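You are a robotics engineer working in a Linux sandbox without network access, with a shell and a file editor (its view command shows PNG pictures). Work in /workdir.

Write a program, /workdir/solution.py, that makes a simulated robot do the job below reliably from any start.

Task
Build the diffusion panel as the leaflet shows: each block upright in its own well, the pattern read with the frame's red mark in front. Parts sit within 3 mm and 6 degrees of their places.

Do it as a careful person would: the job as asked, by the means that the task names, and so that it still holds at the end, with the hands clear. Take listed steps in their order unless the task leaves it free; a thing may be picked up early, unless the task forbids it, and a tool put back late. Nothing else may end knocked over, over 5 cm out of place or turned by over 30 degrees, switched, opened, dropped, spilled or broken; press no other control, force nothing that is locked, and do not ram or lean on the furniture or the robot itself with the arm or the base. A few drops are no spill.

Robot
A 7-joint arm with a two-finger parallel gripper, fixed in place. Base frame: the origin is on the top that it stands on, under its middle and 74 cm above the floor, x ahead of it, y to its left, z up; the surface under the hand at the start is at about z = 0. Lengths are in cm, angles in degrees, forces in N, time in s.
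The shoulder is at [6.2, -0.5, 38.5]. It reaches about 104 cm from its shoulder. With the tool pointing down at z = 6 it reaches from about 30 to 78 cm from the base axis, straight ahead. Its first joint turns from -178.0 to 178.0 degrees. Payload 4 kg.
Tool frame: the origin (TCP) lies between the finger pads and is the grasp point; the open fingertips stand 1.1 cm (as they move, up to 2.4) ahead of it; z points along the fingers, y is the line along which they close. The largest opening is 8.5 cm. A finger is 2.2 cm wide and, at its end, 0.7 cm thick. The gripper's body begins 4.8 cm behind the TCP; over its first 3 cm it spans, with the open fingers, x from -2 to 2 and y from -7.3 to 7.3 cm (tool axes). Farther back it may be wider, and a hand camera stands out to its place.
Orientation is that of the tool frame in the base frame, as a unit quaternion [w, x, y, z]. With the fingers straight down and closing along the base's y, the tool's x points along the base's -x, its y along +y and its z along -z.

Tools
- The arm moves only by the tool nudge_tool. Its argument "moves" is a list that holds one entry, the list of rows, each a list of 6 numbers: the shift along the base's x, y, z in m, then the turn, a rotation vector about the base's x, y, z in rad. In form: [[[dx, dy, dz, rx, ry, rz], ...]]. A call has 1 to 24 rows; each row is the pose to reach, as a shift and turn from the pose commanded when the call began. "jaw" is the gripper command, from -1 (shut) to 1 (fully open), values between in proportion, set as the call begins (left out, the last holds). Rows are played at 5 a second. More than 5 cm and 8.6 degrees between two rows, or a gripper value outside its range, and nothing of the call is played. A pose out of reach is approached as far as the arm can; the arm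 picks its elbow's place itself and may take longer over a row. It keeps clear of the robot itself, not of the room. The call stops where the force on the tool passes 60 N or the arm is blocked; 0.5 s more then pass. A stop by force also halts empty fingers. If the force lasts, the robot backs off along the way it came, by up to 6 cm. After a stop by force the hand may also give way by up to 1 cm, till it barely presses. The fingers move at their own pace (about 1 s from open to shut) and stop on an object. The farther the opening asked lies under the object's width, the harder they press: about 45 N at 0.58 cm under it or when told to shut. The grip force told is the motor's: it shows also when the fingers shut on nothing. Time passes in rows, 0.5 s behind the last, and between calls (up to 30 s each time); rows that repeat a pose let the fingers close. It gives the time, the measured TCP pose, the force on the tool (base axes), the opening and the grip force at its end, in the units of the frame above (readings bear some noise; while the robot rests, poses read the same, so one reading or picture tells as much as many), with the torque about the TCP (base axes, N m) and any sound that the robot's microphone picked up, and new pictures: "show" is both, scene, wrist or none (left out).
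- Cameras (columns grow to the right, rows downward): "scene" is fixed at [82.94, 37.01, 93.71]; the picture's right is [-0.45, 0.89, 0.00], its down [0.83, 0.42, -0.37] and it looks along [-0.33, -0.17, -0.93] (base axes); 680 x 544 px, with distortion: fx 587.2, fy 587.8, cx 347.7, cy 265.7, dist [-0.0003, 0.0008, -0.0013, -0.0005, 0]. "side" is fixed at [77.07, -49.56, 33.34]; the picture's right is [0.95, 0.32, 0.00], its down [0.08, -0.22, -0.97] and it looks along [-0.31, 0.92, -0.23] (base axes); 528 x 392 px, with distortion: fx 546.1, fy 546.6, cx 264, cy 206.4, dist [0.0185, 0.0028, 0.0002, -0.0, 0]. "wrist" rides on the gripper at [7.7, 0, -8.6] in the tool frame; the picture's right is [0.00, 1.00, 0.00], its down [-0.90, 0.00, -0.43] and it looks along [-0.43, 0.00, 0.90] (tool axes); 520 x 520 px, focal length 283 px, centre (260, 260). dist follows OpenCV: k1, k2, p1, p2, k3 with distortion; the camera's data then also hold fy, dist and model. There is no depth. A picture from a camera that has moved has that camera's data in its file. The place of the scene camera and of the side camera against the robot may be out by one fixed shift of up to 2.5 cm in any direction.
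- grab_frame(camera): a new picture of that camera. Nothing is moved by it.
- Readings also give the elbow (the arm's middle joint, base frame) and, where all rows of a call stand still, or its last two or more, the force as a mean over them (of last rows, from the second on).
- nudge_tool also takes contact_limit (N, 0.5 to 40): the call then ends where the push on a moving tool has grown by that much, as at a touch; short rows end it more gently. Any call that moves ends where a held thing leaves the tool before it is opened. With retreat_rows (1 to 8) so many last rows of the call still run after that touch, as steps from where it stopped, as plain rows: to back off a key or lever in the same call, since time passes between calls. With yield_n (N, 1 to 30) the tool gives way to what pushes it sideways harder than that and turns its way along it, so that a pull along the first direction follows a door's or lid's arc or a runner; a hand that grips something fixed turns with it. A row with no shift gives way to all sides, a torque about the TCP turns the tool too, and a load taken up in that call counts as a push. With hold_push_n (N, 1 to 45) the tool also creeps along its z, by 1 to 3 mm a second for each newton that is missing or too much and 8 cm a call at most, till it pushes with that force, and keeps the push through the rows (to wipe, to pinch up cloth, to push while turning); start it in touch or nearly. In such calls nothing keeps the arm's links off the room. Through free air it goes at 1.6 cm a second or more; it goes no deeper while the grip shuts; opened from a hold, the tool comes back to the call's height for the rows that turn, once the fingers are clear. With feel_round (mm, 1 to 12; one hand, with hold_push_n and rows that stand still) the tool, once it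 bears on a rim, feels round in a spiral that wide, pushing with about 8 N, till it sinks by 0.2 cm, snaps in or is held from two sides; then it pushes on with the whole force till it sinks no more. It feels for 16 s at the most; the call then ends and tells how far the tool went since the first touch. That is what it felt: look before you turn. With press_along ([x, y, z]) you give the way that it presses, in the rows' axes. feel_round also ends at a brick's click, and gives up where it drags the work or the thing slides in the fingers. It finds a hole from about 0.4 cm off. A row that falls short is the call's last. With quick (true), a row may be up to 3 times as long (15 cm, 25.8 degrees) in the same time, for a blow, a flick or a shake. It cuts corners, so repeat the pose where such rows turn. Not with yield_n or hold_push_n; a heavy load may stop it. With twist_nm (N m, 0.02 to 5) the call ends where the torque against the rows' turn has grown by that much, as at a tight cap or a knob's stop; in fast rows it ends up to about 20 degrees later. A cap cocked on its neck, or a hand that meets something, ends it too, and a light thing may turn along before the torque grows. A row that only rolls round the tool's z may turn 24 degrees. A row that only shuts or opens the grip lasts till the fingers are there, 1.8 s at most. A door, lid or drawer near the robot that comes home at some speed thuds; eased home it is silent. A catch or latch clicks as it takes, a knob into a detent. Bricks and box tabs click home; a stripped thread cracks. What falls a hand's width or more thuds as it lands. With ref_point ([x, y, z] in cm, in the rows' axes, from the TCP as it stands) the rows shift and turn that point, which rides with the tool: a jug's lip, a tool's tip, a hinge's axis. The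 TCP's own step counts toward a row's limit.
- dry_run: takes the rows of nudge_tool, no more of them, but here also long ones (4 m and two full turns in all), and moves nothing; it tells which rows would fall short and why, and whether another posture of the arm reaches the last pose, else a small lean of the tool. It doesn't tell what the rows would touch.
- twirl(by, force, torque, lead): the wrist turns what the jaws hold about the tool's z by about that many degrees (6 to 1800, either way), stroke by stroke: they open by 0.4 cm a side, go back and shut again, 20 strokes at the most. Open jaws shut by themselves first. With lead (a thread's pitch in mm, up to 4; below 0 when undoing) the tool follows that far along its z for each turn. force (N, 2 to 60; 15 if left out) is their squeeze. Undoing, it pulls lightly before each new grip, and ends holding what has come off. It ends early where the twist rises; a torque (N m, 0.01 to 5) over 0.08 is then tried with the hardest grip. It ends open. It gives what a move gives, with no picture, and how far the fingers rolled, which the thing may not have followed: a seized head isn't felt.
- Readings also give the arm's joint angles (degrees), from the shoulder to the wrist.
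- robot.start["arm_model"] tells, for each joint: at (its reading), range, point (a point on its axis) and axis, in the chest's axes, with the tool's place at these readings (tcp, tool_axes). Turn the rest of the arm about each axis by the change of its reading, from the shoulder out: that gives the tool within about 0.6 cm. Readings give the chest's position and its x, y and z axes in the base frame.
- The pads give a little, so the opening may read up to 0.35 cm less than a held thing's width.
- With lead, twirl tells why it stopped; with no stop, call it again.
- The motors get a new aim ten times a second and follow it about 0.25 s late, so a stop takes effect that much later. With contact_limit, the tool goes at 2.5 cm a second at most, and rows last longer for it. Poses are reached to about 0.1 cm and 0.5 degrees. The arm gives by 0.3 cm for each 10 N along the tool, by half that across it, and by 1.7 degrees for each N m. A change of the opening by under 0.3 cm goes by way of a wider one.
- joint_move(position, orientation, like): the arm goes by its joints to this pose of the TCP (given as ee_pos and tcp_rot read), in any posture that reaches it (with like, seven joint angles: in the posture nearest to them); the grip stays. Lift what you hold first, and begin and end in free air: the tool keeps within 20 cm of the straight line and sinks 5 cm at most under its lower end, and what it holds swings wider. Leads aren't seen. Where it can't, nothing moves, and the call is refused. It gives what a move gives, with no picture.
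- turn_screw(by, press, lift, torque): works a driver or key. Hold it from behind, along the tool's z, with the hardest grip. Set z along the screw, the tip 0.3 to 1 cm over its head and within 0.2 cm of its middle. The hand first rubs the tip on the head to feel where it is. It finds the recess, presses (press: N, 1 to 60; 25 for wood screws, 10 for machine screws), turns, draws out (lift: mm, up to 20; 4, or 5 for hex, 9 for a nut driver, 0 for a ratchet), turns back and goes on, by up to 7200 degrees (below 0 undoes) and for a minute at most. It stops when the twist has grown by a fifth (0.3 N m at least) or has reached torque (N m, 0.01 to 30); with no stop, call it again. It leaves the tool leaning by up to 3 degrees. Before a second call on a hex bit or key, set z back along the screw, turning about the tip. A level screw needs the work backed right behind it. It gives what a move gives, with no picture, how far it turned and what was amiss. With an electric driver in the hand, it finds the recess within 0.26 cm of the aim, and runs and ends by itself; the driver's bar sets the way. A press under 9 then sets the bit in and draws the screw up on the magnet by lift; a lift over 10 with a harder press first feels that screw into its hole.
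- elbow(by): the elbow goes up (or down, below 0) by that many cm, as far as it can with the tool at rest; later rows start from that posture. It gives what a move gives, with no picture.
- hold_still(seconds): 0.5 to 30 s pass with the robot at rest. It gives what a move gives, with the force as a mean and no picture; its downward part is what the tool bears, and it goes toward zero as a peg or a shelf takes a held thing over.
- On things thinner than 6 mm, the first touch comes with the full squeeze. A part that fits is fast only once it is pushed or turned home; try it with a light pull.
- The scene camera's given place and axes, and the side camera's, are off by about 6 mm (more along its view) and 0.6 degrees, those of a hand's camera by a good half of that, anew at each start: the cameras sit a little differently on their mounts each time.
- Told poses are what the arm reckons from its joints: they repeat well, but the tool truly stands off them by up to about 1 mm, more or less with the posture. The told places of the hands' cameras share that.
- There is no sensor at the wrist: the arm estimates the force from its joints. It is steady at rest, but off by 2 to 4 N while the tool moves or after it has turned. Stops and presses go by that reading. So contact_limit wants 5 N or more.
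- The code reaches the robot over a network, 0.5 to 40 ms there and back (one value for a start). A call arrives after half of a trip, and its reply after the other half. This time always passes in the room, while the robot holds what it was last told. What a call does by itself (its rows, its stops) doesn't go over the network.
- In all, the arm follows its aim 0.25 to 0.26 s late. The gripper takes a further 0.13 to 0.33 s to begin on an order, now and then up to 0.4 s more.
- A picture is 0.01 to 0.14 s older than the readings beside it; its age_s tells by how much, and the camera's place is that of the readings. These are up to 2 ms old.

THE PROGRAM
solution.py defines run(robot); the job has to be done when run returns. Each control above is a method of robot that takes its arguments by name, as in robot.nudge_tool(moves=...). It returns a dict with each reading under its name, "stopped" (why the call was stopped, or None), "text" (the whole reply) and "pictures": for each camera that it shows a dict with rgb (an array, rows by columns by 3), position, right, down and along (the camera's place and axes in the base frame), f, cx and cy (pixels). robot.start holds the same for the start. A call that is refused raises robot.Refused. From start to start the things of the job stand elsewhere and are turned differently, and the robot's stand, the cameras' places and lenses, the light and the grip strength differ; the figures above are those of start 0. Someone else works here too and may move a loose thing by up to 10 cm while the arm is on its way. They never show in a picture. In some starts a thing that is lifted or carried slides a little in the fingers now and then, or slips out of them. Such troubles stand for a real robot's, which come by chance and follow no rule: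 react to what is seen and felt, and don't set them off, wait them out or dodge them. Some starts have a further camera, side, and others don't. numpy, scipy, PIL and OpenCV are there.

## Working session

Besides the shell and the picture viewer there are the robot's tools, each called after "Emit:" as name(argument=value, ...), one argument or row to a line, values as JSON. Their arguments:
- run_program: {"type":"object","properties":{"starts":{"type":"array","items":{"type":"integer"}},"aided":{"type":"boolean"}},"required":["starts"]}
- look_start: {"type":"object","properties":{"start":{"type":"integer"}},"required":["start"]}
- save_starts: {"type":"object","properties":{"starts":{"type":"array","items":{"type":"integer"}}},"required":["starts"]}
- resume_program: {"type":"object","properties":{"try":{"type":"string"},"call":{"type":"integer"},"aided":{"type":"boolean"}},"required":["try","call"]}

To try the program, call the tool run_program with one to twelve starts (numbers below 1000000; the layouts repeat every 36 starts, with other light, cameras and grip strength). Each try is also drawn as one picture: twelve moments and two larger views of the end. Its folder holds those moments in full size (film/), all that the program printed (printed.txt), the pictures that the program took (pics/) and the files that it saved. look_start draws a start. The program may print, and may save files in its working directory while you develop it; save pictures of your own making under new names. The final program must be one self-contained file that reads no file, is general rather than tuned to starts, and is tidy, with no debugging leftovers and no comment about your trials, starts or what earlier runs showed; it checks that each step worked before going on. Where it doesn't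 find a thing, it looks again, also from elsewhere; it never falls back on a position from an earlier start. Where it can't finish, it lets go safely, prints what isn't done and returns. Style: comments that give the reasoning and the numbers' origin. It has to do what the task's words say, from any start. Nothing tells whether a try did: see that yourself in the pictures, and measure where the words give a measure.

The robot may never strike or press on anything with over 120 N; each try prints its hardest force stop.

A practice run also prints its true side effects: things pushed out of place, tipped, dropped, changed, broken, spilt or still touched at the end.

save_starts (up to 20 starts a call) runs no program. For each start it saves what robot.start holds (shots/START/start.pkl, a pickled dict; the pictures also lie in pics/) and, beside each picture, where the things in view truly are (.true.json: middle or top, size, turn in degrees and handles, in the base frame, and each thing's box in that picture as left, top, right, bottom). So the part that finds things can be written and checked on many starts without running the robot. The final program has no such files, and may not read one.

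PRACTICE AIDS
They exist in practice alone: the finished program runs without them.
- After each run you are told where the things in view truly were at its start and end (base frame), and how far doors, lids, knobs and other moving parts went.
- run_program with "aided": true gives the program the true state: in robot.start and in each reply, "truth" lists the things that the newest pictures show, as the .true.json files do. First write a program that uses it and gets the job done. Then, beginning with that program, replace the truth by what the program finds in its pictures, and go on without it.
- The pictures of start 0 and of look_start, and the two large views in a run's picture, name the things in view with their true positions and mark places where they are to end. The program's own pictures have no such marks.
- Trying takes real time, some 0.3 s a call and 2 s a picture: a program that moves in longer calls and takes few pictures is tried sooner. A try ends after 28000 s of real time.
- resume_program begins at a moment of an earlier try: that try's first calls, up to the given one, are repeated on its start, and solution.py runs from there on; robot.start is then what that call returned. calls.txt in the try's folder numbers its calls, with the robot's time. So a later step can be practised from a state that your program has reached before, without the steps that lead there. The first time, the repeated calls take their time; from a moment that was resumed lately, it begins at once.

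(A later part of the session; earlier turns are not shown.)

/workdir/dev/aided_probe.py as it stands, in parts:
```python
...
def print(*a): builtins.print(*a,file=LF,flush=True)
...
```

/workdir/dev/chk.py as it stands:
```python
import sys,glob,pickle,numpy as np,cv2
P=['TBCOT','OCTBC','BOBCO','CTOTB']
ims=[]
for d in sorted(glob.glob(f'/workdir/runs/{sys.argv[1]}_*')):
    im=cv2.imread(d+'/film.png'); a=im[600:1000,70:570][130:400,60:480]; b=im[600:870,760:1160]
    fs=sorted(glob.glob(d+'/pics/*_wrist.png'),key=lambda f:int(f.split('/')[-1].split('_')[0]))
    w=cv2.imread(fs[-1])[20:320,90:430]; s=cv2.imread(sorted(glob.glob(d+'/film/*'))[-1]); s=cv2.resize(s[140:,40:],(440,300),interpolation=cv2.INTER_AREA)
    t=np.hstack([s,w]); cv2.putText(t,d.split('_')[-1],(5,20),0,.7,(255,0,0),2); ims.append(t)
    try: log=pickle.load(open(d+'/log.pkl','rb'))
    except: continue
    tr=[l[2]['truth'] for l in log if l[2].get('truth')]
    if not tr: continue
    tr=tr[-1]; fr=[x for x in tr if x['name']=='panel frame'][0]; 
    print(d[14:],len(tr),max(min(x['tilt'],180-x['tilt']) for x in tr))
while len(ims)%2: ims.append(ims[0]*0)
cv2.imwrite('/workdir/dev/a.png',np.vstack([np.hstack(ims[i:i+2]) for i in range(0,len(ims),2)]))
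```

Emit:
run_program(
  starts=[3001,3004,3007,3010,3013,3016,3019,3022,3025,3028,3031,3034],
)

```text
start 3001: the program ran to its end; ended at 621 s after 268 calls; force stops 0; side effects: none; picture: runs/026_start3001/film.png
truly, at the start (base frame, cm): panel frame middle [46.8, 27.0, 2.2], turned 90.0 degrees; panel block middle [52.3, 2.0, 3.4], turned 86.0 degrees; panel block middle [44.3, -7.0, 5.4], turned -156.0 degrees; panel block middle [52.3, 45.0, 2.4], turned 91.0 degrees; panel block middle [45.3, 52.0, 4.4], turned 89.0 degrees; panel block middle [45.3, 9.0, 3.4], turned 87.0 degrees; panel block middle [38.3, 45.0, 4.4], turned 94.0 degrees; panel block middle [59.3, 45.0, 2.4], turned 92.0 degrees; panel block middle [52.3, 52.0, 3.4], turned 90.0 degrees; panel block middle [38.3, 2.0, 5.4], turned 88.0 degrees; panel block middle [59.3, 2.0, 2.4], turned 86.0 degrees; panel block middle [45.3, 59.0, 5.4], turned 93.0 degrees; panel block middle [52.3, -5.0, 4.4], turned 91.0 degrees; panel block middle [51.6, 59.9, 5.4], turned 130.0 degrees; panel block middle [58.6, 10.0, 2.4], turned 75.0 degrees; panel block middle [38.3, 9.0, 4.4], turned 94.0 degrees
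truly, at the end (base frame, cm): panel frame middle [46.8, 27.0, 2.2], turned 90.0 degrees; panel block middle [53.0, 22.9, 4.9], turned 89.0 degrees; panel block middle [53.0, 35.2, 6.9], turned 180.0 degrees; panel block middle [48.9, 31.1, 3.9], turned 90.0 degrees; panel block middle [53.0, 27.0, 5.9], turned 90.0 degrees; panel block middle [40.7, 35.2, 4.9], turned 90.0 degrees; panel block middle [48.9, 22.9, 5.9], turned -180.0 degrees; panel block middle [44.9, 35.2, 3.9], turned -180.0 degrees; panel block middle [53.0, 31.1, 4.9], turned 0.0 degrees; panel block middle [40.7, 22.9, 6.9], turned 90.0 degrees; panel block middle [40.7, 27.0, 3.9], turned 90.0 degrees; panel block middle [48.9, 18.8, 6.9], turned 90.0 degrees; panel block middle [40.7, 31.1, 5.9], turned -180.0 degrees; panel block middle [48.9, 27.0, 6.9], turned 90.0 degrees; panel block middle [44.8, 23.0, 3.9], turned 90.0 degrees; panel block middle [48.9, 35.2, 5.9], turned 180.0 degrees
Looking again, as the brown block has left the fingers.
Looking again, as the brown block has left the fingers.
The panel is built.

start 3004: the program ran to its end; ended at 625 s after 259 calls; force stops 0; side effects: none; picture: runs/026_start3004/film.png
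truly, at the start (base frame, cm): panel frame middle [47.0, 32.0, 2.2], turned 90.0 degrees; panel block middle [52.6, 7.0, 3.4], turned 86.0 degrees; panel block middle [45.6, 0.0, 5.4], turned 93.0 degrees; panel block middle [53.3, 49.7, 2.4], turned -62.0 degrees; panel block middle [45.5, 57.0, 4.4], turned 89.0 degrees; panel block middle [45.9, 15.9, 3.4], turned 113.0 degrees; panel block middle [38.5, 50.0, 4.4], turned 94.0 degrees; panel block middle [59.5, 50.0, 2.4], turned 92.0 degrees; panel block middle [52.5, 57.0, 3.4], turned 90.0 degrees; panel block middle [38.6, 7.0, 5.4], turned 88.0 degrees; panel block middle [59.6, 7.0, 2.4], turned 86.0 degrees; panel block middle [45.5, 64.0, 5.4], turned 93.0 degrees; panel block middle [52.6, 0.0, 4.4], turned 91.0 degrees; panel block middle [52.5, 64.0, 5.4], turned 89.0 degrees; panel block middle [59.6, 14.0, 2.4], turned 87.0 degrees; panel block middle [39.5, 15.4, 4.4], turned -88.0 degrees
truly, at the end (base frame, cm): panel frame middle [47.0, 32.0, 2.2], turned 90.0 degrees; panel block middle [40.9, 40.2, 4.9], turned 90.0 degrees; panel block middle [40.9, 27.9, 6.9], turned 90.0 degrees; panel block middle [53.2, 23.8, 3.9], turned 0.0 degrees; panel block middle [49.1, 40.2, 5.9], turned 90.0 degrees; panel block middle [40.9, 23.8, 4.9], turned 90.0 degrees; panel block middle [49.1, 27.9, 5.9], turned 90.0 degrees; panel block middle [49.1, 36.1, 3.9], turned -180.0 degrees; panel block middle [53.2, 27.9, 4.9], turned -90.0 degrees; panel block middle [45.0, 36.1, 6.9], turned 90.0 degrees; panel block middle [45.0, 27.9, 3.9], turned 90.0 degrees; panel block middle [49.1, 23.8, 6.9], turned -180.0 degrees; panel block middle [40.9, 36.0, 5.9], turned -180.0 degrees; panel block middle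 [49.1, 32.0, 6.9], turned -1.0 degrees; panel block middle [40.9, 32.0, 3.9], turned 90.0 degrees; panel block middle [45.0, 23.8, 5.9], turned -90.0 degrees
Looking again, as the cream block isn't where it was.
The panel is built.

start 3007: the program ran to its end; ended at 885 s after 369 calls; force stops 0; side effects: none; picture: runs/026_start3007/film.png
truly, at the start (base frame, cm): panel frame middle [41.8, 37.0, 2.2], turned 90.0 degrees; panel block middle [47.3, 12.0, 3.4], turned 86.0 degrees; panel block middle [40.3, 5.0, 5.4], turned 93.0 degrees; panel block middle [47.3, 55.0, 2.4], turned 91.0 degrees; panel block middle [40.3, 62.0, 4.4], turned 89.0 degrees; panel block middle [40.3, 19.0, 3.4], turned 87.0 degrees; panel block middle [33.3, 55.0, 4.4], turned 94.0 degrees; panel block middle [54.3, 55.0, 2.4], turned 92.0 degrees; panel block middle [47.3, 62.0, 3.4], turned 90.0 degrees; panel block middle [33.3, 12.0, 5.4], turned 88.0 degrees; panel block middle [54.3, 12.0, 2.4], turned 86.0 degrees; panel block middle [40.3, 69.0, 5.4], turned 93.0 degrees; panel block middle [47.3, 5.0, 4.4], turned 91.0 degrees; panel block middle [47.3, 69.0, 5.4], turned 89.0 degrees; panel block middle [54.3, 19.0, 2.4], turned 87.0 degrees; panel block middle [33.3, 19.0, 4.4], turned 94.0 degrees
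truly, at the end (base frame, cm): panel frame middle [41.8, 37.0, 2.2], turned 90.0 degrees; panel block middle [39.8, 37.0, 4.9], turned 90.0 degrees; panel block middle [35.7, 33.0, 6.9], turned 90.0 degrees; panel block middle [43.9, 41.1, 3.9], turned 180.0 degrees; panel block middle [47.9, 37.0, 5.9], turned 90.0 degrees; panel block middle [35.7, 28.8, 4.9], turned 90.0 degrees; panel block middle [39.8, 28.8, 5.9], turned -180.0 degrees; panel block middle [48.0, 28.8, 3.9], turned 180.0 degrees; panel block middle [47.9, 41.1, 4.9], turned 0.0 degrees; panel block middle [39.7, 41.1, 6.9], turned 90.0 degrees; panel block middle [39.8, 32.9, 3.9], turned 90.0 degrees; panel block middle [43.9, 28.8, 6.9], turned 0.0 degrees; panel block middle [35.6, 41.1, 5.9], turned 0.0 degrees; panel block middle [43.9, 37.0, 6.9], turned 90.0 degrees; panel block middle [35.7, 37.0, 3.9], turned 90.0 degrees; panel block middle [43.9, 32.9, 5.9], turned -180.0 degrees
Looking again, as the cream block isn't where it was.
Looking again, as the teal block has left the fingers.
Looking again, as the orange block has left the fingers.
Looking again, as the orange block has left the fingers.
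Looking again, as the brown block has left the fingers.
Looking again, as the brown block has left the fingers.
The panel is built.

start 3010: the program ran to its end; ended at 621 s after 265 calls; force stops 0; side effects: none; picture: runs/026_start3010/film.png
truly, at the start (base frame, cm): panel frame middle [46.8, 27.0, 2.2], turned 90.0 degrees; panel block middle [52.9, 0.8, 3.4], turned -92.0 degrees; panel block middle [46.7, -5.0, 5.4], turned 12.0 degrees; panel block middle [52.3, 45.0, 2.4], turned 91.0 degrees; panel block middle [45.3, 52.0, 4.4], turned 89.0 degrees; panel block middle [45.3, 9.0, 3.4], turned 87.0 degrees; panel block middle [38.3, 45.0, 4.4], turned 94.0 degrees; panel block middle [59.3, 45.0, 2.4], turned 92.0 degrees; panel block middle [52.9, 53.3, 3.4], turned 120.0 degrees; panel block middle [38.3, 2.0, 5.4], turned 88.0 degrees; panel block middle [59.3, 2.0, 2.4], turned 86.0 degrees; panel block middle [45.3, 59.0, 5.4], turned 93.0 degrees; panel block middle [53.4, -6.6, 4.4], turned -158.0 degrees; panel block middle [52.3, 59.0, 5.4], turned 89.0 degrees; panel block middle [59.3, 9.0, 2.4], turned 87.0 degrees; panel block middle [38.3, 9.0, 4.4], turned 94.0 degrees
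truly, at the end (base frame, cm): panel frame middle [46.8, 27.0, 2.2], turned 90.0 degrees; panel block middle [53.0, 22.9, 4.9], turned 180.0 degrees; panel block middle [52.9, 35.2, 6.9], turned 0.0 degrees; panel block middle [44.8, 35.2, 3.9], turned 90.0 degrees; panel block middle [48.9, 35.2, 5.9], turned 90.0 degrees; panel block middle [40.7, 35.3, 4.9], turned 90.0 degrees; panel block middle [44.8, 18.8, 5.9], turned -180.0 degrees; panel block middle [48.9, 31.1, 3.9], turned -180.0 degrees; panel block middle [53.0, 31.2, 4.9], turned 180.0 degrees; panel block middle [40.7, 22.9, 6.9], turned 90.0 degrees; panel block middle [44.7, 22.9, 3.9], turned 90.0 degrees; panel block middle [48.9, 27.0, 6.9], turned 90.0 degrees; panel block middle [40.7, 31.1, 5.9], turned 90.0 degrees; panel block middle [48.9, 18.9, 6.9], turned 90.0 degrees; panel block middle [40.6, 27.0, 3.9], turned 90.0 degrees; panel block middle [48.9, 22.9, 5.9], turned -180.0 degrees
Looking again, as the cream block isn't where it was.
Looking again, as the teal block has left the fingers.
The panel is built.

start 3013: the program ran to its end; ended at 600 s after 253 calls; force stops 0; side effects: none; picture: runs/026_start3013/film.png
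truly, at the start (base frame, cm): panel frame middle [47.6, 22.5, 2.2], turned 89.0 degrees; panel block middle [52.9, -2.6, 3.4], turned 85.0 degrees; panel block middle [47.5, -11.3, 5.4], turned 99.0 degrees; panel block middle [53.3, 40.4, 2.4], turned 90.0 degrees; panel block middle [47.3, 48.7, 4.4], turned 9.0 degrees; panel block middle [46.0, 4.5, 3.4], turned 86.0 degrees; panel block middle [39.3, 40.6, 4.4], turned 93.0 degrees; panel block middle [60.3, 40.3, 2.4], turned 91.0 degrees; panel block middle [53.4, 47.4, 3.4], turned 89.0 degrees; panel block middle [38.9, -2.4, 5.4], turned 87.0 degrees; panel block middle [61.2, -3.4, 2.4], turned 0.0 degrees; panel block middle [46.5, 54.5, 5.4], turned 92.0 degrees; panel block middle [52.8, -9.6, 4.4], turned 90.0 degrees; panel block middle [53.5, 54.4, 5.4], turned 88.0 degrees; panel block middle [60.0, 4.3, 2.4], turned 86.0 degrees; panel block middle [39.0, 4.6, 4.4], turned 93.0 degrees
truly, at the end (base frame, cm): panel frame middle [47.7, 22.4, 2.2], turned 89.0 degrees; panel block middle [53.8, 18.3, 4.9], turned 89.0 degrees; panel block middle [49.6, 14.2, 6.9], turned 89.0 degrees; panel block middle [49.7, 26.6, 3.9], turned 89.0 degrees; panel block middle [53.8, 22.3, 5.9], turned 179.0 degrees; panel block middle [45.6, 22.5, 4.9], turned 89.0 degrees; panel block middle [49.8, 30.6, 5.9], turned 180.0 degrees; panel block middle [45.7, 30.7, 3.9], turned 180.0 degrees; panel block middle [53.9, 26.5, 4.9], turned -1.0 degrees; panel block middle [53.9, 30.6, 6.9], turned 89.0 degrees; panel block middle [41.5, 22.5, 3.9], turned 0.0 degrees; panel block middle [41.5, 18.4, 6.9], turned 90.0 degrees; panel block middle [41.6, 26.6, 5.9], turned 180.0 degrees; panel block middle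 [49.7, 22.4, 6.9], turned 89.0 degrees; panel block middle [45.6, 18.4, 3.9], turned 90.0 degrees; panel block middle [49.7, 18.3, 5.9], turned 180.0 degrees
Looking again, as the brown block has left the fingers.
The panel is built.

start 3016: the program ran to its end; ended at 581 s after 249 calls; force stops 0; side effects: none; picture: runs/026_start3016/film.png
truly, at the start (base frame, cm): panel frame middle [47.4, 25.6, 2.2], turned 90.0 degrees; panel block middle [53.1, 0.6, 3.4], turned 86.0 degrees; panel block middle [46.2, -6.5, 5.4], turned 93.0 degrees; panel block middle [52.8, 43.6, 2.4], turned 91.0 degrees; panel block middle [45.8, 50.5, 4.4], turned 89.0 degrees; panel block middle [46.1, 7.5, 3.4], turned 87.0 degrees; panel block middle [38.8, 43.5, 4.4], turned 94.0 degrees; panel block middle [59.8, 43.7, 2.4], turned 92.0 degrees; panel block middle [52.2, 48.9, 3.4], turned 86.0 degrees; panel block middle [39.1, 0.5, 5.4], turned 88.0 degrees; panel block middle [60.1, 0.7, 2.4], turned 86.0 degrees; panel block middle [45.7, 57.5, 5.4], turned 93.0 degrees; panel block middle [53.2, -6.4, 4.4], turned 91.0 degrees; panel block middle [52.7, 57.6, 5.4], turned 89.0 degrees; panel block middle [58.6, 7.6, 2.4], turned -174.0 degrees; panel block middle [39.8, 9.4, 4.4], turned -138.0 degrees
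truly, at the end (base frame, cm): panel frame middle [47.5, 25.6, 2.2], turned 90.0 degrees; panel block middle [53.6, 21.5, 4.9], turned 90.0 degrees; panel block middle [41.4, 21.4, 6.9], turned 90.0 degrees; panel block middle [53.7, 17.4, 3.9], turned -180.0 degrees; panel block middle [49.4, 33.8, 5.9], turned 91.0 degrees; panel block middle [41.4, 17.3, 4.9], turned 90.0 degrees; panel block middle [49.5, 21.5, 5.9], turned -179.0 degrees; panel block middle [45.4, 33.7, 3.9], turned -180.0 degrees; panel block middle [45.4, 25.5, 4.9], turned 91.0 degrees; panel block middle [45.4, 29.6, 6.9], turned 91.0 degrees; panel block middle [41.3, 25.5, 3.9], turned 90.0 degrees; panel block middle [53.5, 33.8, 6.9], turned 91.0 degrees; panel block middle [41.2, 29.6, 5.9], turned 0.0 degrees; panel block middle [49.5, 25.6, 6.9], turned 90.0 degrees; panel block middle [45.4, 21.5, 3.9], turned -180.0 degrees; panel block middle [45.5, 17.3, 5.9], turned -180.0 degrees
Looking again, as the teal block isn't where it was.
The panel is built.

start 3019: the program ran to its end; ended at 591 s after 249 calls; force stops 0; side effects: none; picture: runs/026_start3019/film.png
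truly, at the start (base frame, cm): panel frame middle [48.0, 31.7, 2.2], turned 90.0 degrees; panel block middle [51.9, 6.6, 3.4], turned -88.0 degrees; panel block middle [46.6, -0.3, 5.4], turned 93.0 degrees; panel block middle [53.4, 49.7, 2.4], turned 91.0 degrees; panel block middle [46.4, 56.7, 4.4], turned 89.0 degrees; panel block middle [46.6, 13.7, 3.4], turned 87.0 degrees; panel block middle [39.4, 49.7, 4.4], turned 94.0 degrees; panel block middle [60.4, 49.8, 2.4], turned 92.0 degrees; panel block middle [53.4, 56.7, 3.4], turned 90.0 degrees; panel block middle [41.0, 5.7, 5.4], turned 63.0 degrees; panel block middle [61.2, 5.7, 2.4], turned -64.0 degrees; panel block middle [46.3, 63.7, 5.4], turned 93.0 degrees; panel block middle [53.6, -0.3, 4.4], turned 91.0 degrees; panel block middle [52.3, 63.3, 5.4], turned -57.0 degrees; panel block middle [60.2, 12.8, 2.4], turned 7.0 degrees; panel block middle [39.6, 13.7, 4.4], turned 94.0 degrees
truly, at the end (base frame, cm): panel frame middle [48.0, 31.7, 2.2], turned 90.0 degrees; panel block middle [41.7, 39.9, 4.9], turned -90.0 degrees; panel block middle [41.9, 27.6, 6.9], turned 90.0 degrees; panel block middle [45.9, 39.9, 3.9], turned 90.0 degrees; panel block middle [50.0, 39.9, 5.9], turned 0.0 degrees; panel block middle [41.9, 23.5, 4.9], turned 90.0 degrees; panel block middle [46.0, 23.6, 5.9], turned -180.0 degrees; panel block middle [54.2, 23.6, 3.9], turned -180.0 degrees; panel block middle [54.1, 27.6, 4.9], turned -90.0 degrees; panel block middle [54.1, 39.9, 6.9], turned 90.0 degrees; panel block middle [45.9, 27.6, 3.9], turned -90.0 degrees; panel block middle [50.0, 23.5, 6.9], turned 90.0 degrees; panel block middle [41.8, 35.8, 5.9], turned 0.0 degrees; panel block middle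 [50.0, 31.7, 6.9], turned -90.0 degrees; panel block middle [41.8, 31.7, 3.9], turned 0.0 degrees; panel block middle [50.1, 27.6, 5.9], turned 180.0 degrees
The panel is built.

start 3022: the program ran to its end; ended at 562 s after 244 calls; force stops 0; side effects: none; picture: runs/026_start3022/film.png
truly, at the start (base frame, cm): panel frame middle [46.8, 27.0, 2.2], turned 90.0 degrees; panel block middle [52.3, 2.0, 3.4], turned 86.0 degrees; panel block middle [45.3, -5.0, 5.4], turned 93.0 degrees; panel block middle [52.3, 45.0, 2.4], turned 91.0 degrees; panel block middle [45.3, 52.0, 4.4], turned 89.0 degrees; panel block middle [45.3, 9.0, 3.4], turned 87.0 degrees; panel block middle [38.3, 45.0, 4.4], turned 94.0 degrees; panel block middle [59.3, 45.0, 2.4], turned 92.0 degrees; panel block middle [52.3, 52.0, 3.4], turned 90.0 degrees; panel block middle [39.9, 0.1, 5.4], turned -12.0 degrees; panel block middle [57.9, 1.0, 2.4], turned -176.0 degrees; panel block middle [44.0, 58.8, 5.4], turned 124.0 degrees; panel block middle [51.1, -3.8, 4.4], turned -123.0 degrees; panel block middle [50.6, 57.1, 5.4], turned 3.0 degrees; panel block middle [59.3, 9.0, 2.4], turned 87.0 degrees; panel block middle [38.3, 9.0, 4.4], turned 94.0 degrees
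truly, at the end (base frame, cm): panel frame middle [46.8, 27.0, 2.2], turned 90.0 degrees; panel block middle [52.9, 22.9, 4.9], turned 0.0 degrees; panel block middle [40.7, 22.9, 6.9], turned 90.0 degrees; panel block middle [48.9, 31.1, 3.9], turned 90.0 degrees; panel block middle [48.8, 35.2, 5.9], turned 0.0 degrees; panel block middle [40.7, 35.3, 4.9], turned 90.0 degrees; panel block middle [44.8, 18.8, 5.9], turned 180.0 degrees; panel block middle [44.7, 35.3, 3.9], turned 180.0 degrees; panel block middle [53.0, 31.1, 4.9], turned -180.0 degrees; panel block middle [52.9, 35.3, 6.9], turned 0.0 degrees; panel block middle [44.8, 23.0, 3.9], turned -180.0 degrees; panel block middle [48.9, 18.9, 6.9], turned 90.0 degrees; panel block middle [52.9, 27.1, 5.9], turned -90.0 degrees; panel block middle [48.9, 27.0, 6.9], turned 0.0 degrees; panel block middle [40.7, 27.0, 3.9], turned 90.0 degrees; panel block middle [40.7, 31.1, 5.9], turned -180.0 degrees
The panel is built.

start 3025: the program ran to its end; ended at 652 s after 281 calls; force stops 0; side effects: none; picture: runs/026_start3025/film.png
truly, at the start (base frame, cm): panel frame middle [41.8, 37.0, 2.2], turned 90.0 degrees; panel block middle [47.3, 12.0, 3.4], turned 86.0 degrees; panel block middle [42.1, 5.6, 5.4], turned 93.0 degrees; panel block middle [47.3, 55.0, 2.4], turned 91.0 degrees; panel block middle [40.3, 62.0, 4.4], turned 89.0 degrees; panel block middle [41.5, 20.1, 3.4], turned -167.0 degrees; panel block middle [34.8, 53.2, 4.4], turned -96.0 degrees; panel block middle [54.3, 55.0, 2.4], turned 92.0 degrees; panel block middle [47.3, 62.0, 3.4], turned 90.0 degrees; panel block middle [33.3, 12.0, 5.4], turned 88.0 degrees; panel block middle [54.3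, 12.0, 2.4], turned 86.0 degrees; panel block middle [40.3, 69.0, 5.4], turned 93.0 degrees; panel block middle [47.3, 5.0, 4.4], turned 91.0 degrees; panel block middle [47.3, 69.0, 5.4], turned 89.0 degrees; panel block middle [54.3, 19.0, 2.4], turned 87.0 degrees; panel block middle [33.3, 19.0, 4.4], turned 94.0 degrees
truly, at the end (base frame, cm): panel frame middle [41.8, 37.0, 2.2], turned 90.0 degrees; panel block middle [48.0, 32.9, 4.9], turned 0.0 degrees; panel block middle [35.6, 33.0, 6.9], turned 90.0 degrees; panel block middle [39.7, 45.3, 3.9], turned 90.0 degrees; panel block middle [48.0, 37.1, 5.9], turned 90.0 degrees; panel block middle [35.7, 45.2, 4.9], turned 180.0 degrees; panel block middle [39.7, 28.8, 5.9], turned -90.0 degrees; panel block middle [48.0, 28.8, 3.9], turned 180.0 degrees; panel block middle [39.7, 37.0, 4.9], turned 0.0 degrees; panel block middle [39.8, 41.1, 6.9], turned 90.0 degrees; panel block middle [39.8, 33.0, 3.9], turned 90.0 degrees; panel block middle [43.9, 28.9, 6.9], turned 0.0 degrees; panel block middle [35.6, 41.2, 5.9], turned 0.0 degrees; panel block middle [43.8, 37.1, 6.9], turned 0.0 degrees; panel block middle [35.7, 37.1, 3.9], turned 90.0 degrees; panel block middle [43.9, 32.9, 5.9], turned 180.0 degrees
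Looking again, as the teal block has left the fingers.
Looking again, as the brown block has left the fingers.
The panel is built.

start 3028: the program ran to its end; ended at 843 s after 329 calls; force stops 0; side effects: none; picture: runs/026_start3028/film.png
truly, at the start (base frame, cm): panel frame middle [46.4, 25.8, 2.2], turned 2.0 degrees; panel block middle [52.3, -3.0, 3.4], turned 86.0 degrees; panel block middle [45.3, -10.0, 5.4], turned 93.0 degrees; panel block middle [52.3, 40.0, 2.4], turned 91.0 degrees; panel block middle [45.3, 47.0, 4.4], turned 89.0 degrees; panel block middle [44.4, 2.6, 3.4], turned -175.0 degrees; panel block middle [38.3, 40.0, 4.4], turned 94.0 degrees; panel block middle [59.3, 40.0, 2.4], turned 92.0 degrees; panel block middle [52.3, 47.0, 3.4], turned 90.0 degrees; panel block middle [38.3, -3.0, 5.4], turned 88.0 degrees; panel block middle [59.3, -3.0, 2.4], turned 86.0 degrees; panel block middle [45.3, 54.0, 5.4], turned 93.0 degrees; panel block middle [52.3, -10.0, 4.4], turned 91.0 degrees; panel block middle [52.3, 54.0, 5.4], turned 89.0 degrees; panel block middle [59.3, 4.0, 2.4], turned 87.0 degrees; panel block middle [38.3, 4.0, 4.4], turned 94.0 degrees
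truly, at the end (base frame, cm): panel frame middle [46.4, 25.8, 2.2], turned 2.0 degrees; panel block middle [54.3, 32.2, 4.9], turned 92.0 degrees; panel block middle [50.5, 28.0, 6.9], turned 2.0 degrees; panel block middle [38.5, 19.4, 3.9], turned 92.0 degrees; panel block middle [46.7, 19.7, 5.9], turned 92.0 degrees; panel block middle [50.7, 19.8, 4.9], turned -88.0 degrees; panel block middle [38.1, 27.6, 5.9], turned 92.0 degrees; panel block middle [54.5, 28.1, 3.9], turned -178.0 degrees; panel block middle [42.5, 19.5, 4.9], turned 2.0 degrees; panel block middle [42.1, 31.8, 6.9], turned 92.0 degrees; panel block middle [42.2, 27.7, 3.9], turned 92.0 degrees; panel block middle [38.3, 23.5, 6.9], turned 92.0 degrees; panel block middle [50.3, 32.1, 5.9], turned 92.0 degrees; panel block middle [46.5, 23.7, 6.9], turned 92.0 degrees; panel block middle [46.1, 32.0, 3.9], turned 92.0 degrees; panel block middle [42.4, 23.6, 5.9], turned 92.0 degrees
Looking again, as the orange block isn't where it was.
Looking again, as the brown block has left the fingers.
Looking again, as the brown block has left the fingers.
Looking again, as the brown block has left the fingers.
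Looking again, as the brown block has left the fingers.
The panel is built.

start 3031: the program ran to its end; ended at 572 s after 245 calls; force stops 0; side effects: none; picture: runs/026_start3031/film.png
truly, at the start (base frame, cm): panel frame middle [47.8, 31.4, 2.2], turned 90.0 degrees; panel block middle [53.4, 6.4, 3.4], turned 86.0 degrees; panel block middle [46.4, -0.6, 5.4], turned 93.0 degrees; panel block middle [53.3, 49.4, 2.4], turned 91.0 degrees; panel block middle [46.3, 56.4, 4.4], turned 89.0 degrees; panel block middle [46.4, 13.4, 3.4], turned 87.0 degrees; panel block middle [39.3, 49.4, 4.4], turned 94.0 degrees; panel block middle [60.3, 49.4, 2.4], turned 92.0 degrees; panel block middle [54.2, 57.4, 3.4], turned -57.0 degrees; panel block middle [39.4, 6.4, 5.4], turned 88.0 degrees; panel block middle [60.4, 6.4, 2.4], turned 86.0 degrees; panel block middle [46.3, 63.4, 5.4], turned 93.0 degrees; panel block middle [55.2, -1.2, 4.4], turned 161.0 degrees; panel block middle [54.9, 63.8, 5.4], turned 93.0 degrees; panel block middle [60.4, 13.4, 2.4], turned 87.0 degrees; panel block middle [39.4, 13.4, 4.4], turned 94.0 degrees
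truly, at the end (base frame, cm): panel frame middle [47.9, 31.4, 2.2], turned 90.0 degrees; panel block middle [41.7, 23.1, 4.9], turned 90.0 degrees; panel block middle [41.7, 27.3, 6.9], turned 90.0 degrees; panel block middle [45.8, 39.6, 3.9], turned 90.0 degrees; panel block middle [49.9, 39.6, 5.9], turned 90.0 degrees; panel block middle [41.7, 39.6, 4.9], turned 90.0 degrees; panel block middle [45.8, 23.2, 5.9], turned -180.0 degrees; panel block middle [54.0, 23.2, 3.9], turned -180.0 degrees; panel block middle [54.0, 27.3, 4.9], turned -90.0 degrees; panel block middle [45.8, 35.5, 6.9], turned 90.0 degrees; panel block middle [45.8, 27.3, 3.9], turned 90.0 degrees; panel block middle [49.9, 23.2, 6.9], turned 180.0 degrees; panel block middle [41.7, 35.4, 5.9], turned 90.0 degrees; panel block middle [49.9, 31.4, 6.9], turned 90.0 degrees; panel block middle [41.7, 31.4, 3.9], turned 90.0 degrees; panel block middle [49.9, 27.3, 5.9], turned -180.0 degrees
The panel is built.

start 3034: the program ran to its end; ended at 571 s after 242 calls; force stops 0; side effects: none; picture: runs/026_start3034/film.png
truly, at the start (base frame, cm): panel frame middle [46.8, 27.0, 2.2], turned 90.0 degrees; panel block middle [52.3, 2.0, 3.4], turned 86.0 degrees; panel block middle [43.7, -4.2, 5.4], turned 87.0 degrees; panel block middle [52.3, 45.0, 2.4], turned 91.0 degrees; panel block middle [44.4, 51.0, 4.4], turned -49.0 degrees; panel block middle [45.3, 9.0, 3.4], turned 87.0 degrees; panel block middle [38.3, 45.0, 4.4], turned 94.0 degrees; panel block middle [57.8, 45.4, 2.4], turned -65.0 degrees; panel block middle [50.7, 52.5, 3.4], turned 25.0 degrees; panel block middle [38.3, 2.0, 5.4], turned 88.0 degrees; panel block middle [59.3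, 2.0, 2.4], turned 86.0 degrees; panel block middle [46.3, 59.3, 5.4], turned 104.0 degrees; panel block middle [52.3, -5.0, 4.4], turned 91.0 degrees; panel block middle [52.3, 59.0, 5.4], turned 89.0 degrees; panel block middle [59.3, 9.0, 2.4], turned 87.0 degrees; panel block middle [38.3, 9.0, 4.4], turned 94.0 degrees
truly, at the end (base frame, cm): panel frame middle [46.8, 27.0, 2.2], turned 90.0 degrees; panel block middle [44.8, 27.0, 4.9], turned 90.0 degrees; panel block middle [44.8, 31.1, 6.9], turned 90.0 degrees; panel block middle [44.8, 35.3, 3.9], turned 90.0 degrees; panel block middle [44.8, 18.8, 5.9], turned -91.0 degrees; panel block middle [40.7, 35.2, 4.9], turned 90.0 degrees; panel block middle [48.8, 22.9, 5.9], turned -180.0 degrees; panel block middle [48.9, 31.2, 3.9], turned 0.0 degrees; panel block middle [52.9, 31.1, 4.9], turned 90.0 degrees; panel block middle [40.7, 22.9, 6.9], turned 90.0 degrees; panel block middle [44.7, 23.0, 3.9], turned 90.0 degrees; panel block middle [48.9, 27.0, 6.9], turned 90.0 degrees; panel block middle [40.6, 31.1, 5.9], turned 0.0 degrees; panel block middle [48.8, 18.9, 6.9], turned 90.0 degrees; panel block middle [40.7, 27.0, 3.9], turned 90.0 degrees; panel block middle [48.9, 35.2, 5.9], turned -180.0 degrees
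The panel is built.
```

```bash
cd /workdir; ls runs/026_start3001; grep -l "truly" -r runs/026_start3001 --include=*.txt --include=*.json | head; python3 dev/chk.py 026; grep -c "left the fingers" runs/026_*/printed.txt | tr '\n' ' '; md5sum solution.py runs/026_start3001/solution.py
```

```text
calls.txt
film
film.png
pics
printed.txt
solution.py
runs/026_start3001/printed.txt:2 runs/026_start3004/printed.txt:0 runs/026_start3007/printed.txt:5 runs/026_start3010/printed.txt:1 runs/026_start3013/printed.txt:1 runs/026_start3016/printed.txt:0 runs/026_start3019/printed.txt:0 runs/026_start3022/printed.txt:0 runs/026_start3025/printed.txt:2 runs/026_start3028/printed.txt:4 runs/026_start3031/printed.txt:0 runs/026_start3034/printed.txt:0 04edb83a8bb8ba2b778dd74019c51f44  solution.py
04edb83a8bb8ba2b778dd74019c51f44  runs/026_start3001/solution.py
```

View /workdir/dev/a.png

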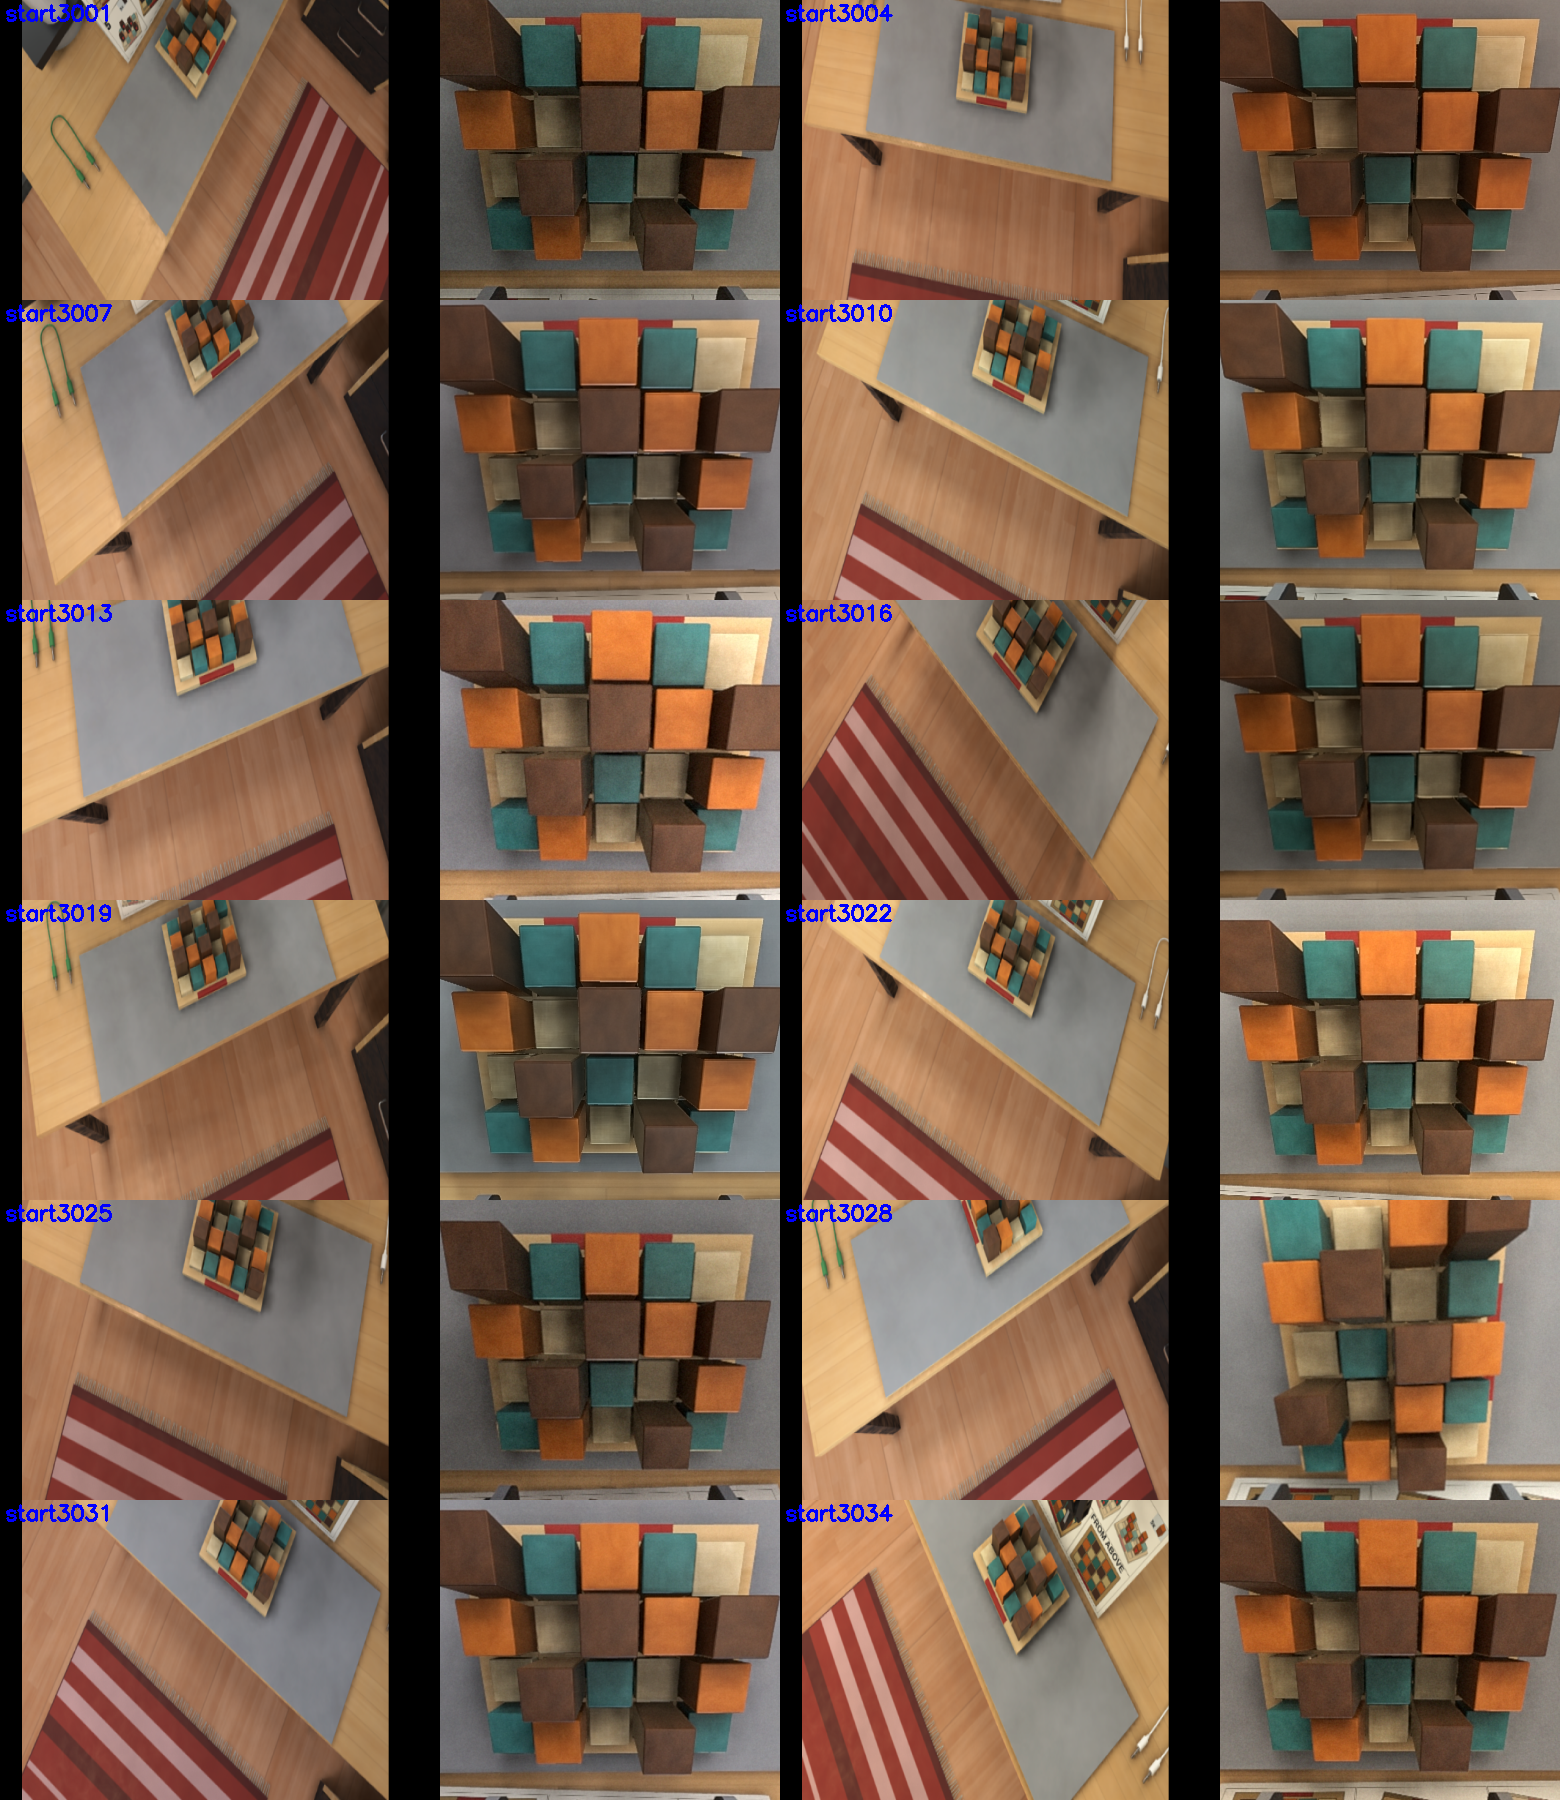

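```bash
cd /workdir && cat > dev/t33.py <<'E'
import numpy as np
D={3001:"46.8 27 2.2 90;53 22.9 4.9 89;53 35.2 6.9 180;48.9 31.1 3.9 90;53 27 5.9 90;40.7 35.2 4.9 90;48.9 22.9 5.9 -180;44.9 35.2 3.9 -180;53 31.1 4.9 0;40.7 22.9 6.9 90;40.7 27 3.9 90;48.9 18.8 6.9 90;40.7 31.1 5.9 -180;48.9 27 6.9 90;44.8 23 3.9 90;48.9 35.2 5.9 180",
3004:"47 32 2.2 90;40.9 40.2 4.9 90;40.9 27.9 6.9 90;53.2 23.8 3.9 0;49.1 40.2 5.9 90;40.9 23.8 4.9 90;49.1 27.9 5.9 90;49.1 36.1 3.9 -180;53.2 27.9 4.9 -90;45 36.1 6.9 90;45 27.9 3.9 90;49.1 23.8 6.9 -180;40.9 36 5.9 -180;49.1 32 6.9 -1;40.9 32 3.9 90;45 23.8 5.9 -90",
3007:"41.8 37 2.2 90;39.8 37 4.9 90;35.7 33 6.9 90;43.9 41.1 3.9 180;47.9 37 5.9 90;35.7 28.8 4.9 90;39.8 28.8 5.9 -180;48 28.8 3.9 180;47.9 41.1 4.9 0;39.7 41.1 6.9 90;39.8 32.9 3.9 90;43.9 28.8 6.9 0;35.6 41.1 5.9 0;43.9 37 6.9 90;35.7 37 3.9 90;43.9 32.9 5.9 -180",
3010:"46.8 27 2.2 90;53 22.9 4.9 180;52.9 35.2 6.9 0;44.8 35.2 3.9 90;48.9 35.2 5.9 90;40.7 35.3 4.9 90;44.8 18.8 5.9 -180;48.9 31.1 3.9 -180;53 31.2 4.9 180;40.7 22.9 6.9 90;44.7 22.9 3.9 90;48.9 27 6.9 90;40.7 31.1 5.9 90;48.9 18.9 6.9 90;40.6 27 3.9 90;48.9 22.9 5.9 -180",
3013:"47.7 22.4 2.2 89;53.8 18.3 4.9 89;49.6 14.2 6.9 89;49.7 26.6 3.9 89;53.8 22.3 5.9 179;45.6 22.5 4.9 89;49.8 30.6 5.9 180;45.7 30.7 3.9 180;53.9 26.5 4.9 -1;53.9 30.6 6.9 89;41.5 22.5 3.9 0;41.5 18.4 6.9 90;41.6 26.6 5.9 180;49.7 22.4 6.9 89;45.6 18.4 3.9 90;49.7 18.3 5.9 180",
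3016:"47.5 25.6 2.2 90;53.6 21.5 4.9 90;41.4 21.4 6.9 90;53.7 17.4 3.9 -180;49.4 33.8 5.9 91;41.4 17.3 4.9 90;49.5 21.5 5.9 -179;45.4 33.7 3.9 -180;45.4 25.5 4.9 91;45.4 29.6 6.9 91;41.3 25.5 3.9 90;53.5 33.8 6.9 91;41.2 29.6 5.9 0;49.5 25.6 6.9 90;45.4 21.5 3.9 -180;45.5 17.3 5.9 -180",
3019:"48 31.7 2.2 90;41.7 39.9 4.9 -90;41.9 27.6 6.9 90;45.9 39.9 3.9 90;50 39.9 5.9 0;41.9 23.5 4.9 90;46 23.6 5.9 -180;54.2 23.6 3.9 -180;54.1 27.6 4.9 -90;54.1 39.9 6.9 90;45.9 27.6 3.9 -90;50 23.5 6.9 90;41.8 35.8 5.9 0;50 31.7 6.9 -90;41.8 31.7 3.9 0;50.1 27.6 5.9 180",
3022:"46.8 27 2.2 90;52.9 22.9 4.9 0;40.7 22.9 6.9 90;48.9 31.1 3.9 90;48.8 35.2 5.9 0;40.7 35.3 4.9 90;44.8 18.8 5.9 180;44.7 35.3 3.9 180;53 31.1 4.9 -180;52.9 35.3 6.9 0;44.8 23 3.9 -180;48.9 18.9 6.9 90;52.9 27.1 5.9 -90;48.9 27 6.9 0;40.7 27 3.9 90;40.7 31.1 5.9 -180",
3025:"41.8 37 2.2 90;48 32.9 4.9 0;35.6 33 6.9 90;39.7 45.3 3.9 90;48 37.1 5.9 90;35.7 45.2 4.9 180;39.7 28.8 5.9 -90;48 28.8 3.9 180;39.7 37 4.9 0;39.8 41.1 6.9 90;39.8 33 3.9 90;43.9 28.9 6.9 0;35.6 41.2 5.9 0;43.8 37.1 6.9 0;35.7 37.1 3.9 90;43.9 32.9 5.9 180",
3028:"46.4 25.8 2.2 2;54.3 32.2 4.9 92;50.5 28 6.9 2;38.5 19.4 3.9 92;46.7 19.7 5.9 92;50.7 19.8 4.9 -88;38.1 27.6 5.9 92;54.5 28.1 3.9 -178;42.5 19.5 4.9 2;42.1 31.8 6.9 92;42.2 27.7 3.9 92;38.3 23.5 6.9 92;50.3 32.1 5.9 92;46.5 23.7 6.9 92;46.1 32 3.9 92;42.4 23.6 5.9 92",
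3031:"47.9 31.4 2.2 90;41.7 23.1 4.9 90;41.7 27.3 6.9 90;45.8 39.6 3.9 90;49.9 39.6 5.9 90;41.7 39.6 4.9 90;45.8 23.2 5.9 -180;54 23.2 3.9 -180;54 27.3 4.9 -90;45.8 35.5 6.9 90;45.8 27.3 3.9 90;49.9 23.2 6.9 180;41.7 35.4 5.9 90;49.9 31.4 6.9 90;41.7 31.4 3.9 90;49.9 27.3 5.9 -180",
3034:"46.8 27 2.2 90;44.8 27 4.9 90;44.8 31.1 6.9 90;44.8 35.3 3.9 90;44.8 18.8 5.9 -91;40.7 35.2 4.9 90;48.8 22.9 5.9 -180;48.9 31.2 3.9 0;52.9 31.1 4.9 90;40.7 22.9 6.9 90;44.7 23 3.9 90;48.9 27 6.9 90;40.6 31.1 5.9 0;48.8 18.9 6.9 90;40.7 27 3.9 90;48.9 35.2 5.9 -180"}
P=['TBCOT','OCTBC','BOBCO','CTOTB']; Z=dict(C=3.9,T=4.9,O=5.9,B=6.9)
for s,t in D.items():
    a=np.array([r.split() for r in t.split(';')],float); f,b=a[0],a[1:]
    q=((b[:,0]-f[0])+1j*(b[:,1]-f[1]))*np.exp(-1j*np.radians(f[3]))
    c=np.rint(q.real/4.1+2).astype(int); r=np.rint(1.5-q.imag/4.1).astype(int)
    print(s,'max off mm',round(10*abs(q-((c-2)*4.1+1j*(1.5-r)*4.1)).max(),1),'max turn',abs((b[:,3]-f[3]+45)%90-45).max(),'kind+height ok',all(Z[P[i][j]]==z for i,j,z in zip(r,c,b[:,2])),'wells',len(set(zip(r,c))))
E
python3 dev/t33.py; python3 - <<'E'
import cv2,numpy as np
ims=[cv2.imread(f'/workdir/runs/026_start{n}/film.png') for n in (3007,3028)]
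print(ims[0].shape); cv2.imwrite('/workdir/dev/a.png',np.vstack([i[:600] for i in ims]))
E
```

```text
3001 max off mm 1.5 max turn 1.0 kind+height ok True wells 15
3004 max off mm 1.1 max turn 1.0 kind+height ok True wells 15
3007 max off mm 1.1 max turn 0.0 kind+height ok True wells 15
3010 max off mm 1.1 max turn 0.0 kind+height ok True wells 15
3013 max off mm 1.8 max turn 1.0 kind+height ok True wells 15
3016 max off mm 1.8 max turn 1.0 kind+height ok True wells 15
3019 max off mm 1.5 max turn 0.0 kind+height ok True wells 15
3022 max off mm 1.1 max turn 0.0 kind+height ok True wells 15
3025 max off mm 1.1 max turn 0.0 kind+height ok True wells 15
3028 max off mm 1.0 max turn 0.0 kind+height ok True wells 15
3031 max off mm 1.1 max turn 0.0 kind+height ok True wells 15
3034 max off mm 1.1 max turn 1.0 kind+height ok True wells 15
(1000, 1280, 3)
```

View /workdir/dev/a.png

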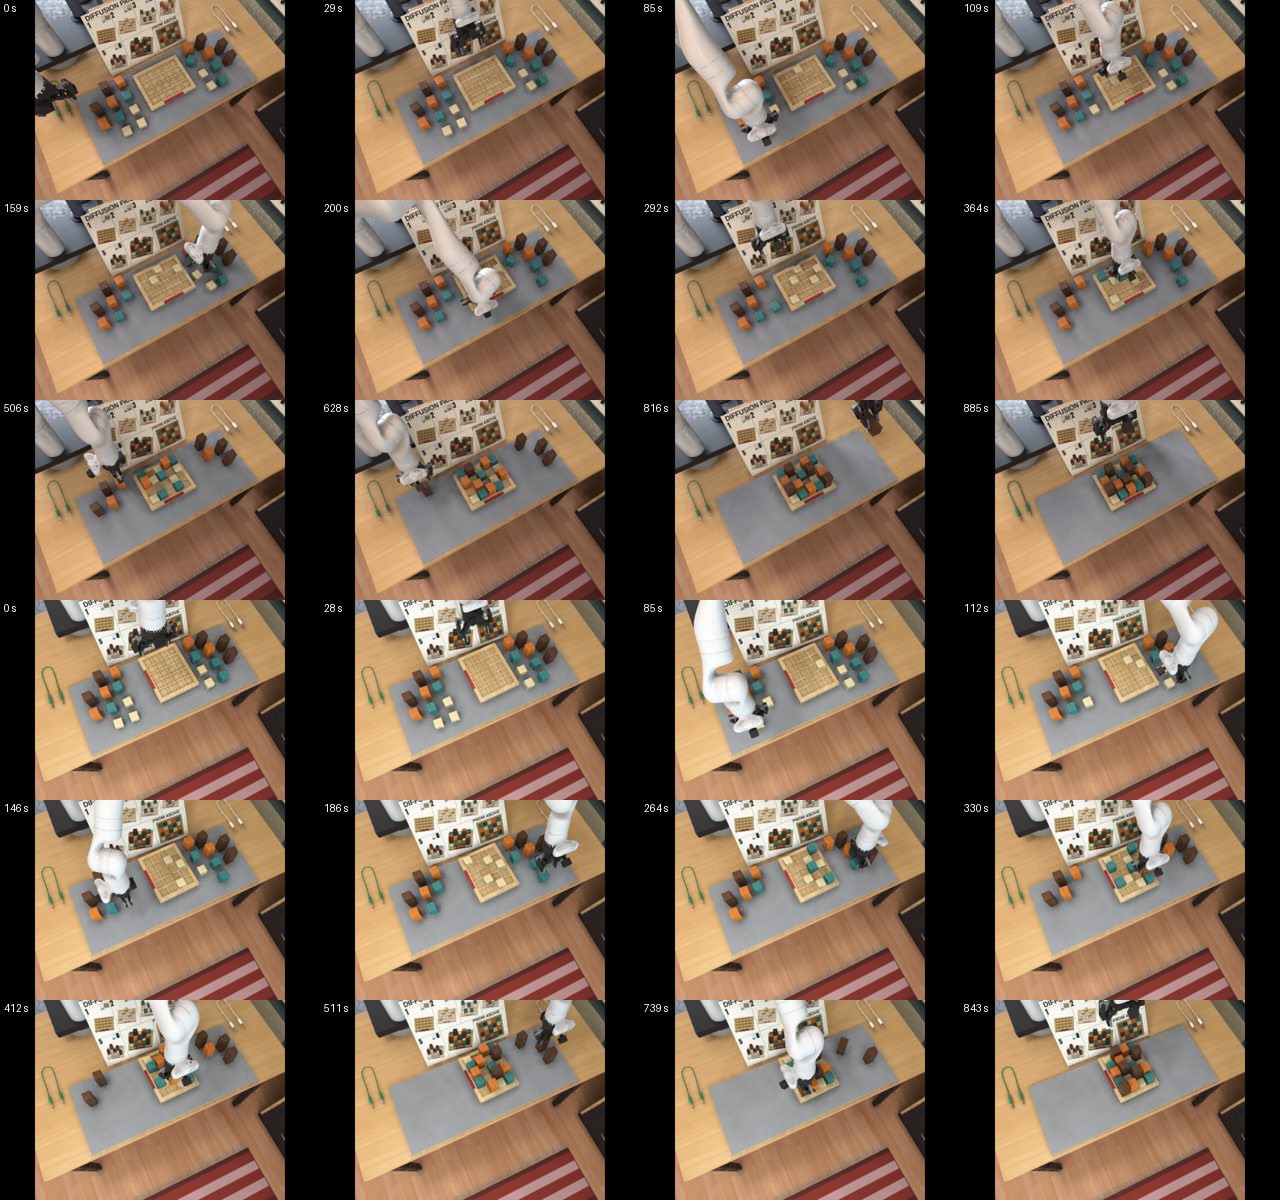

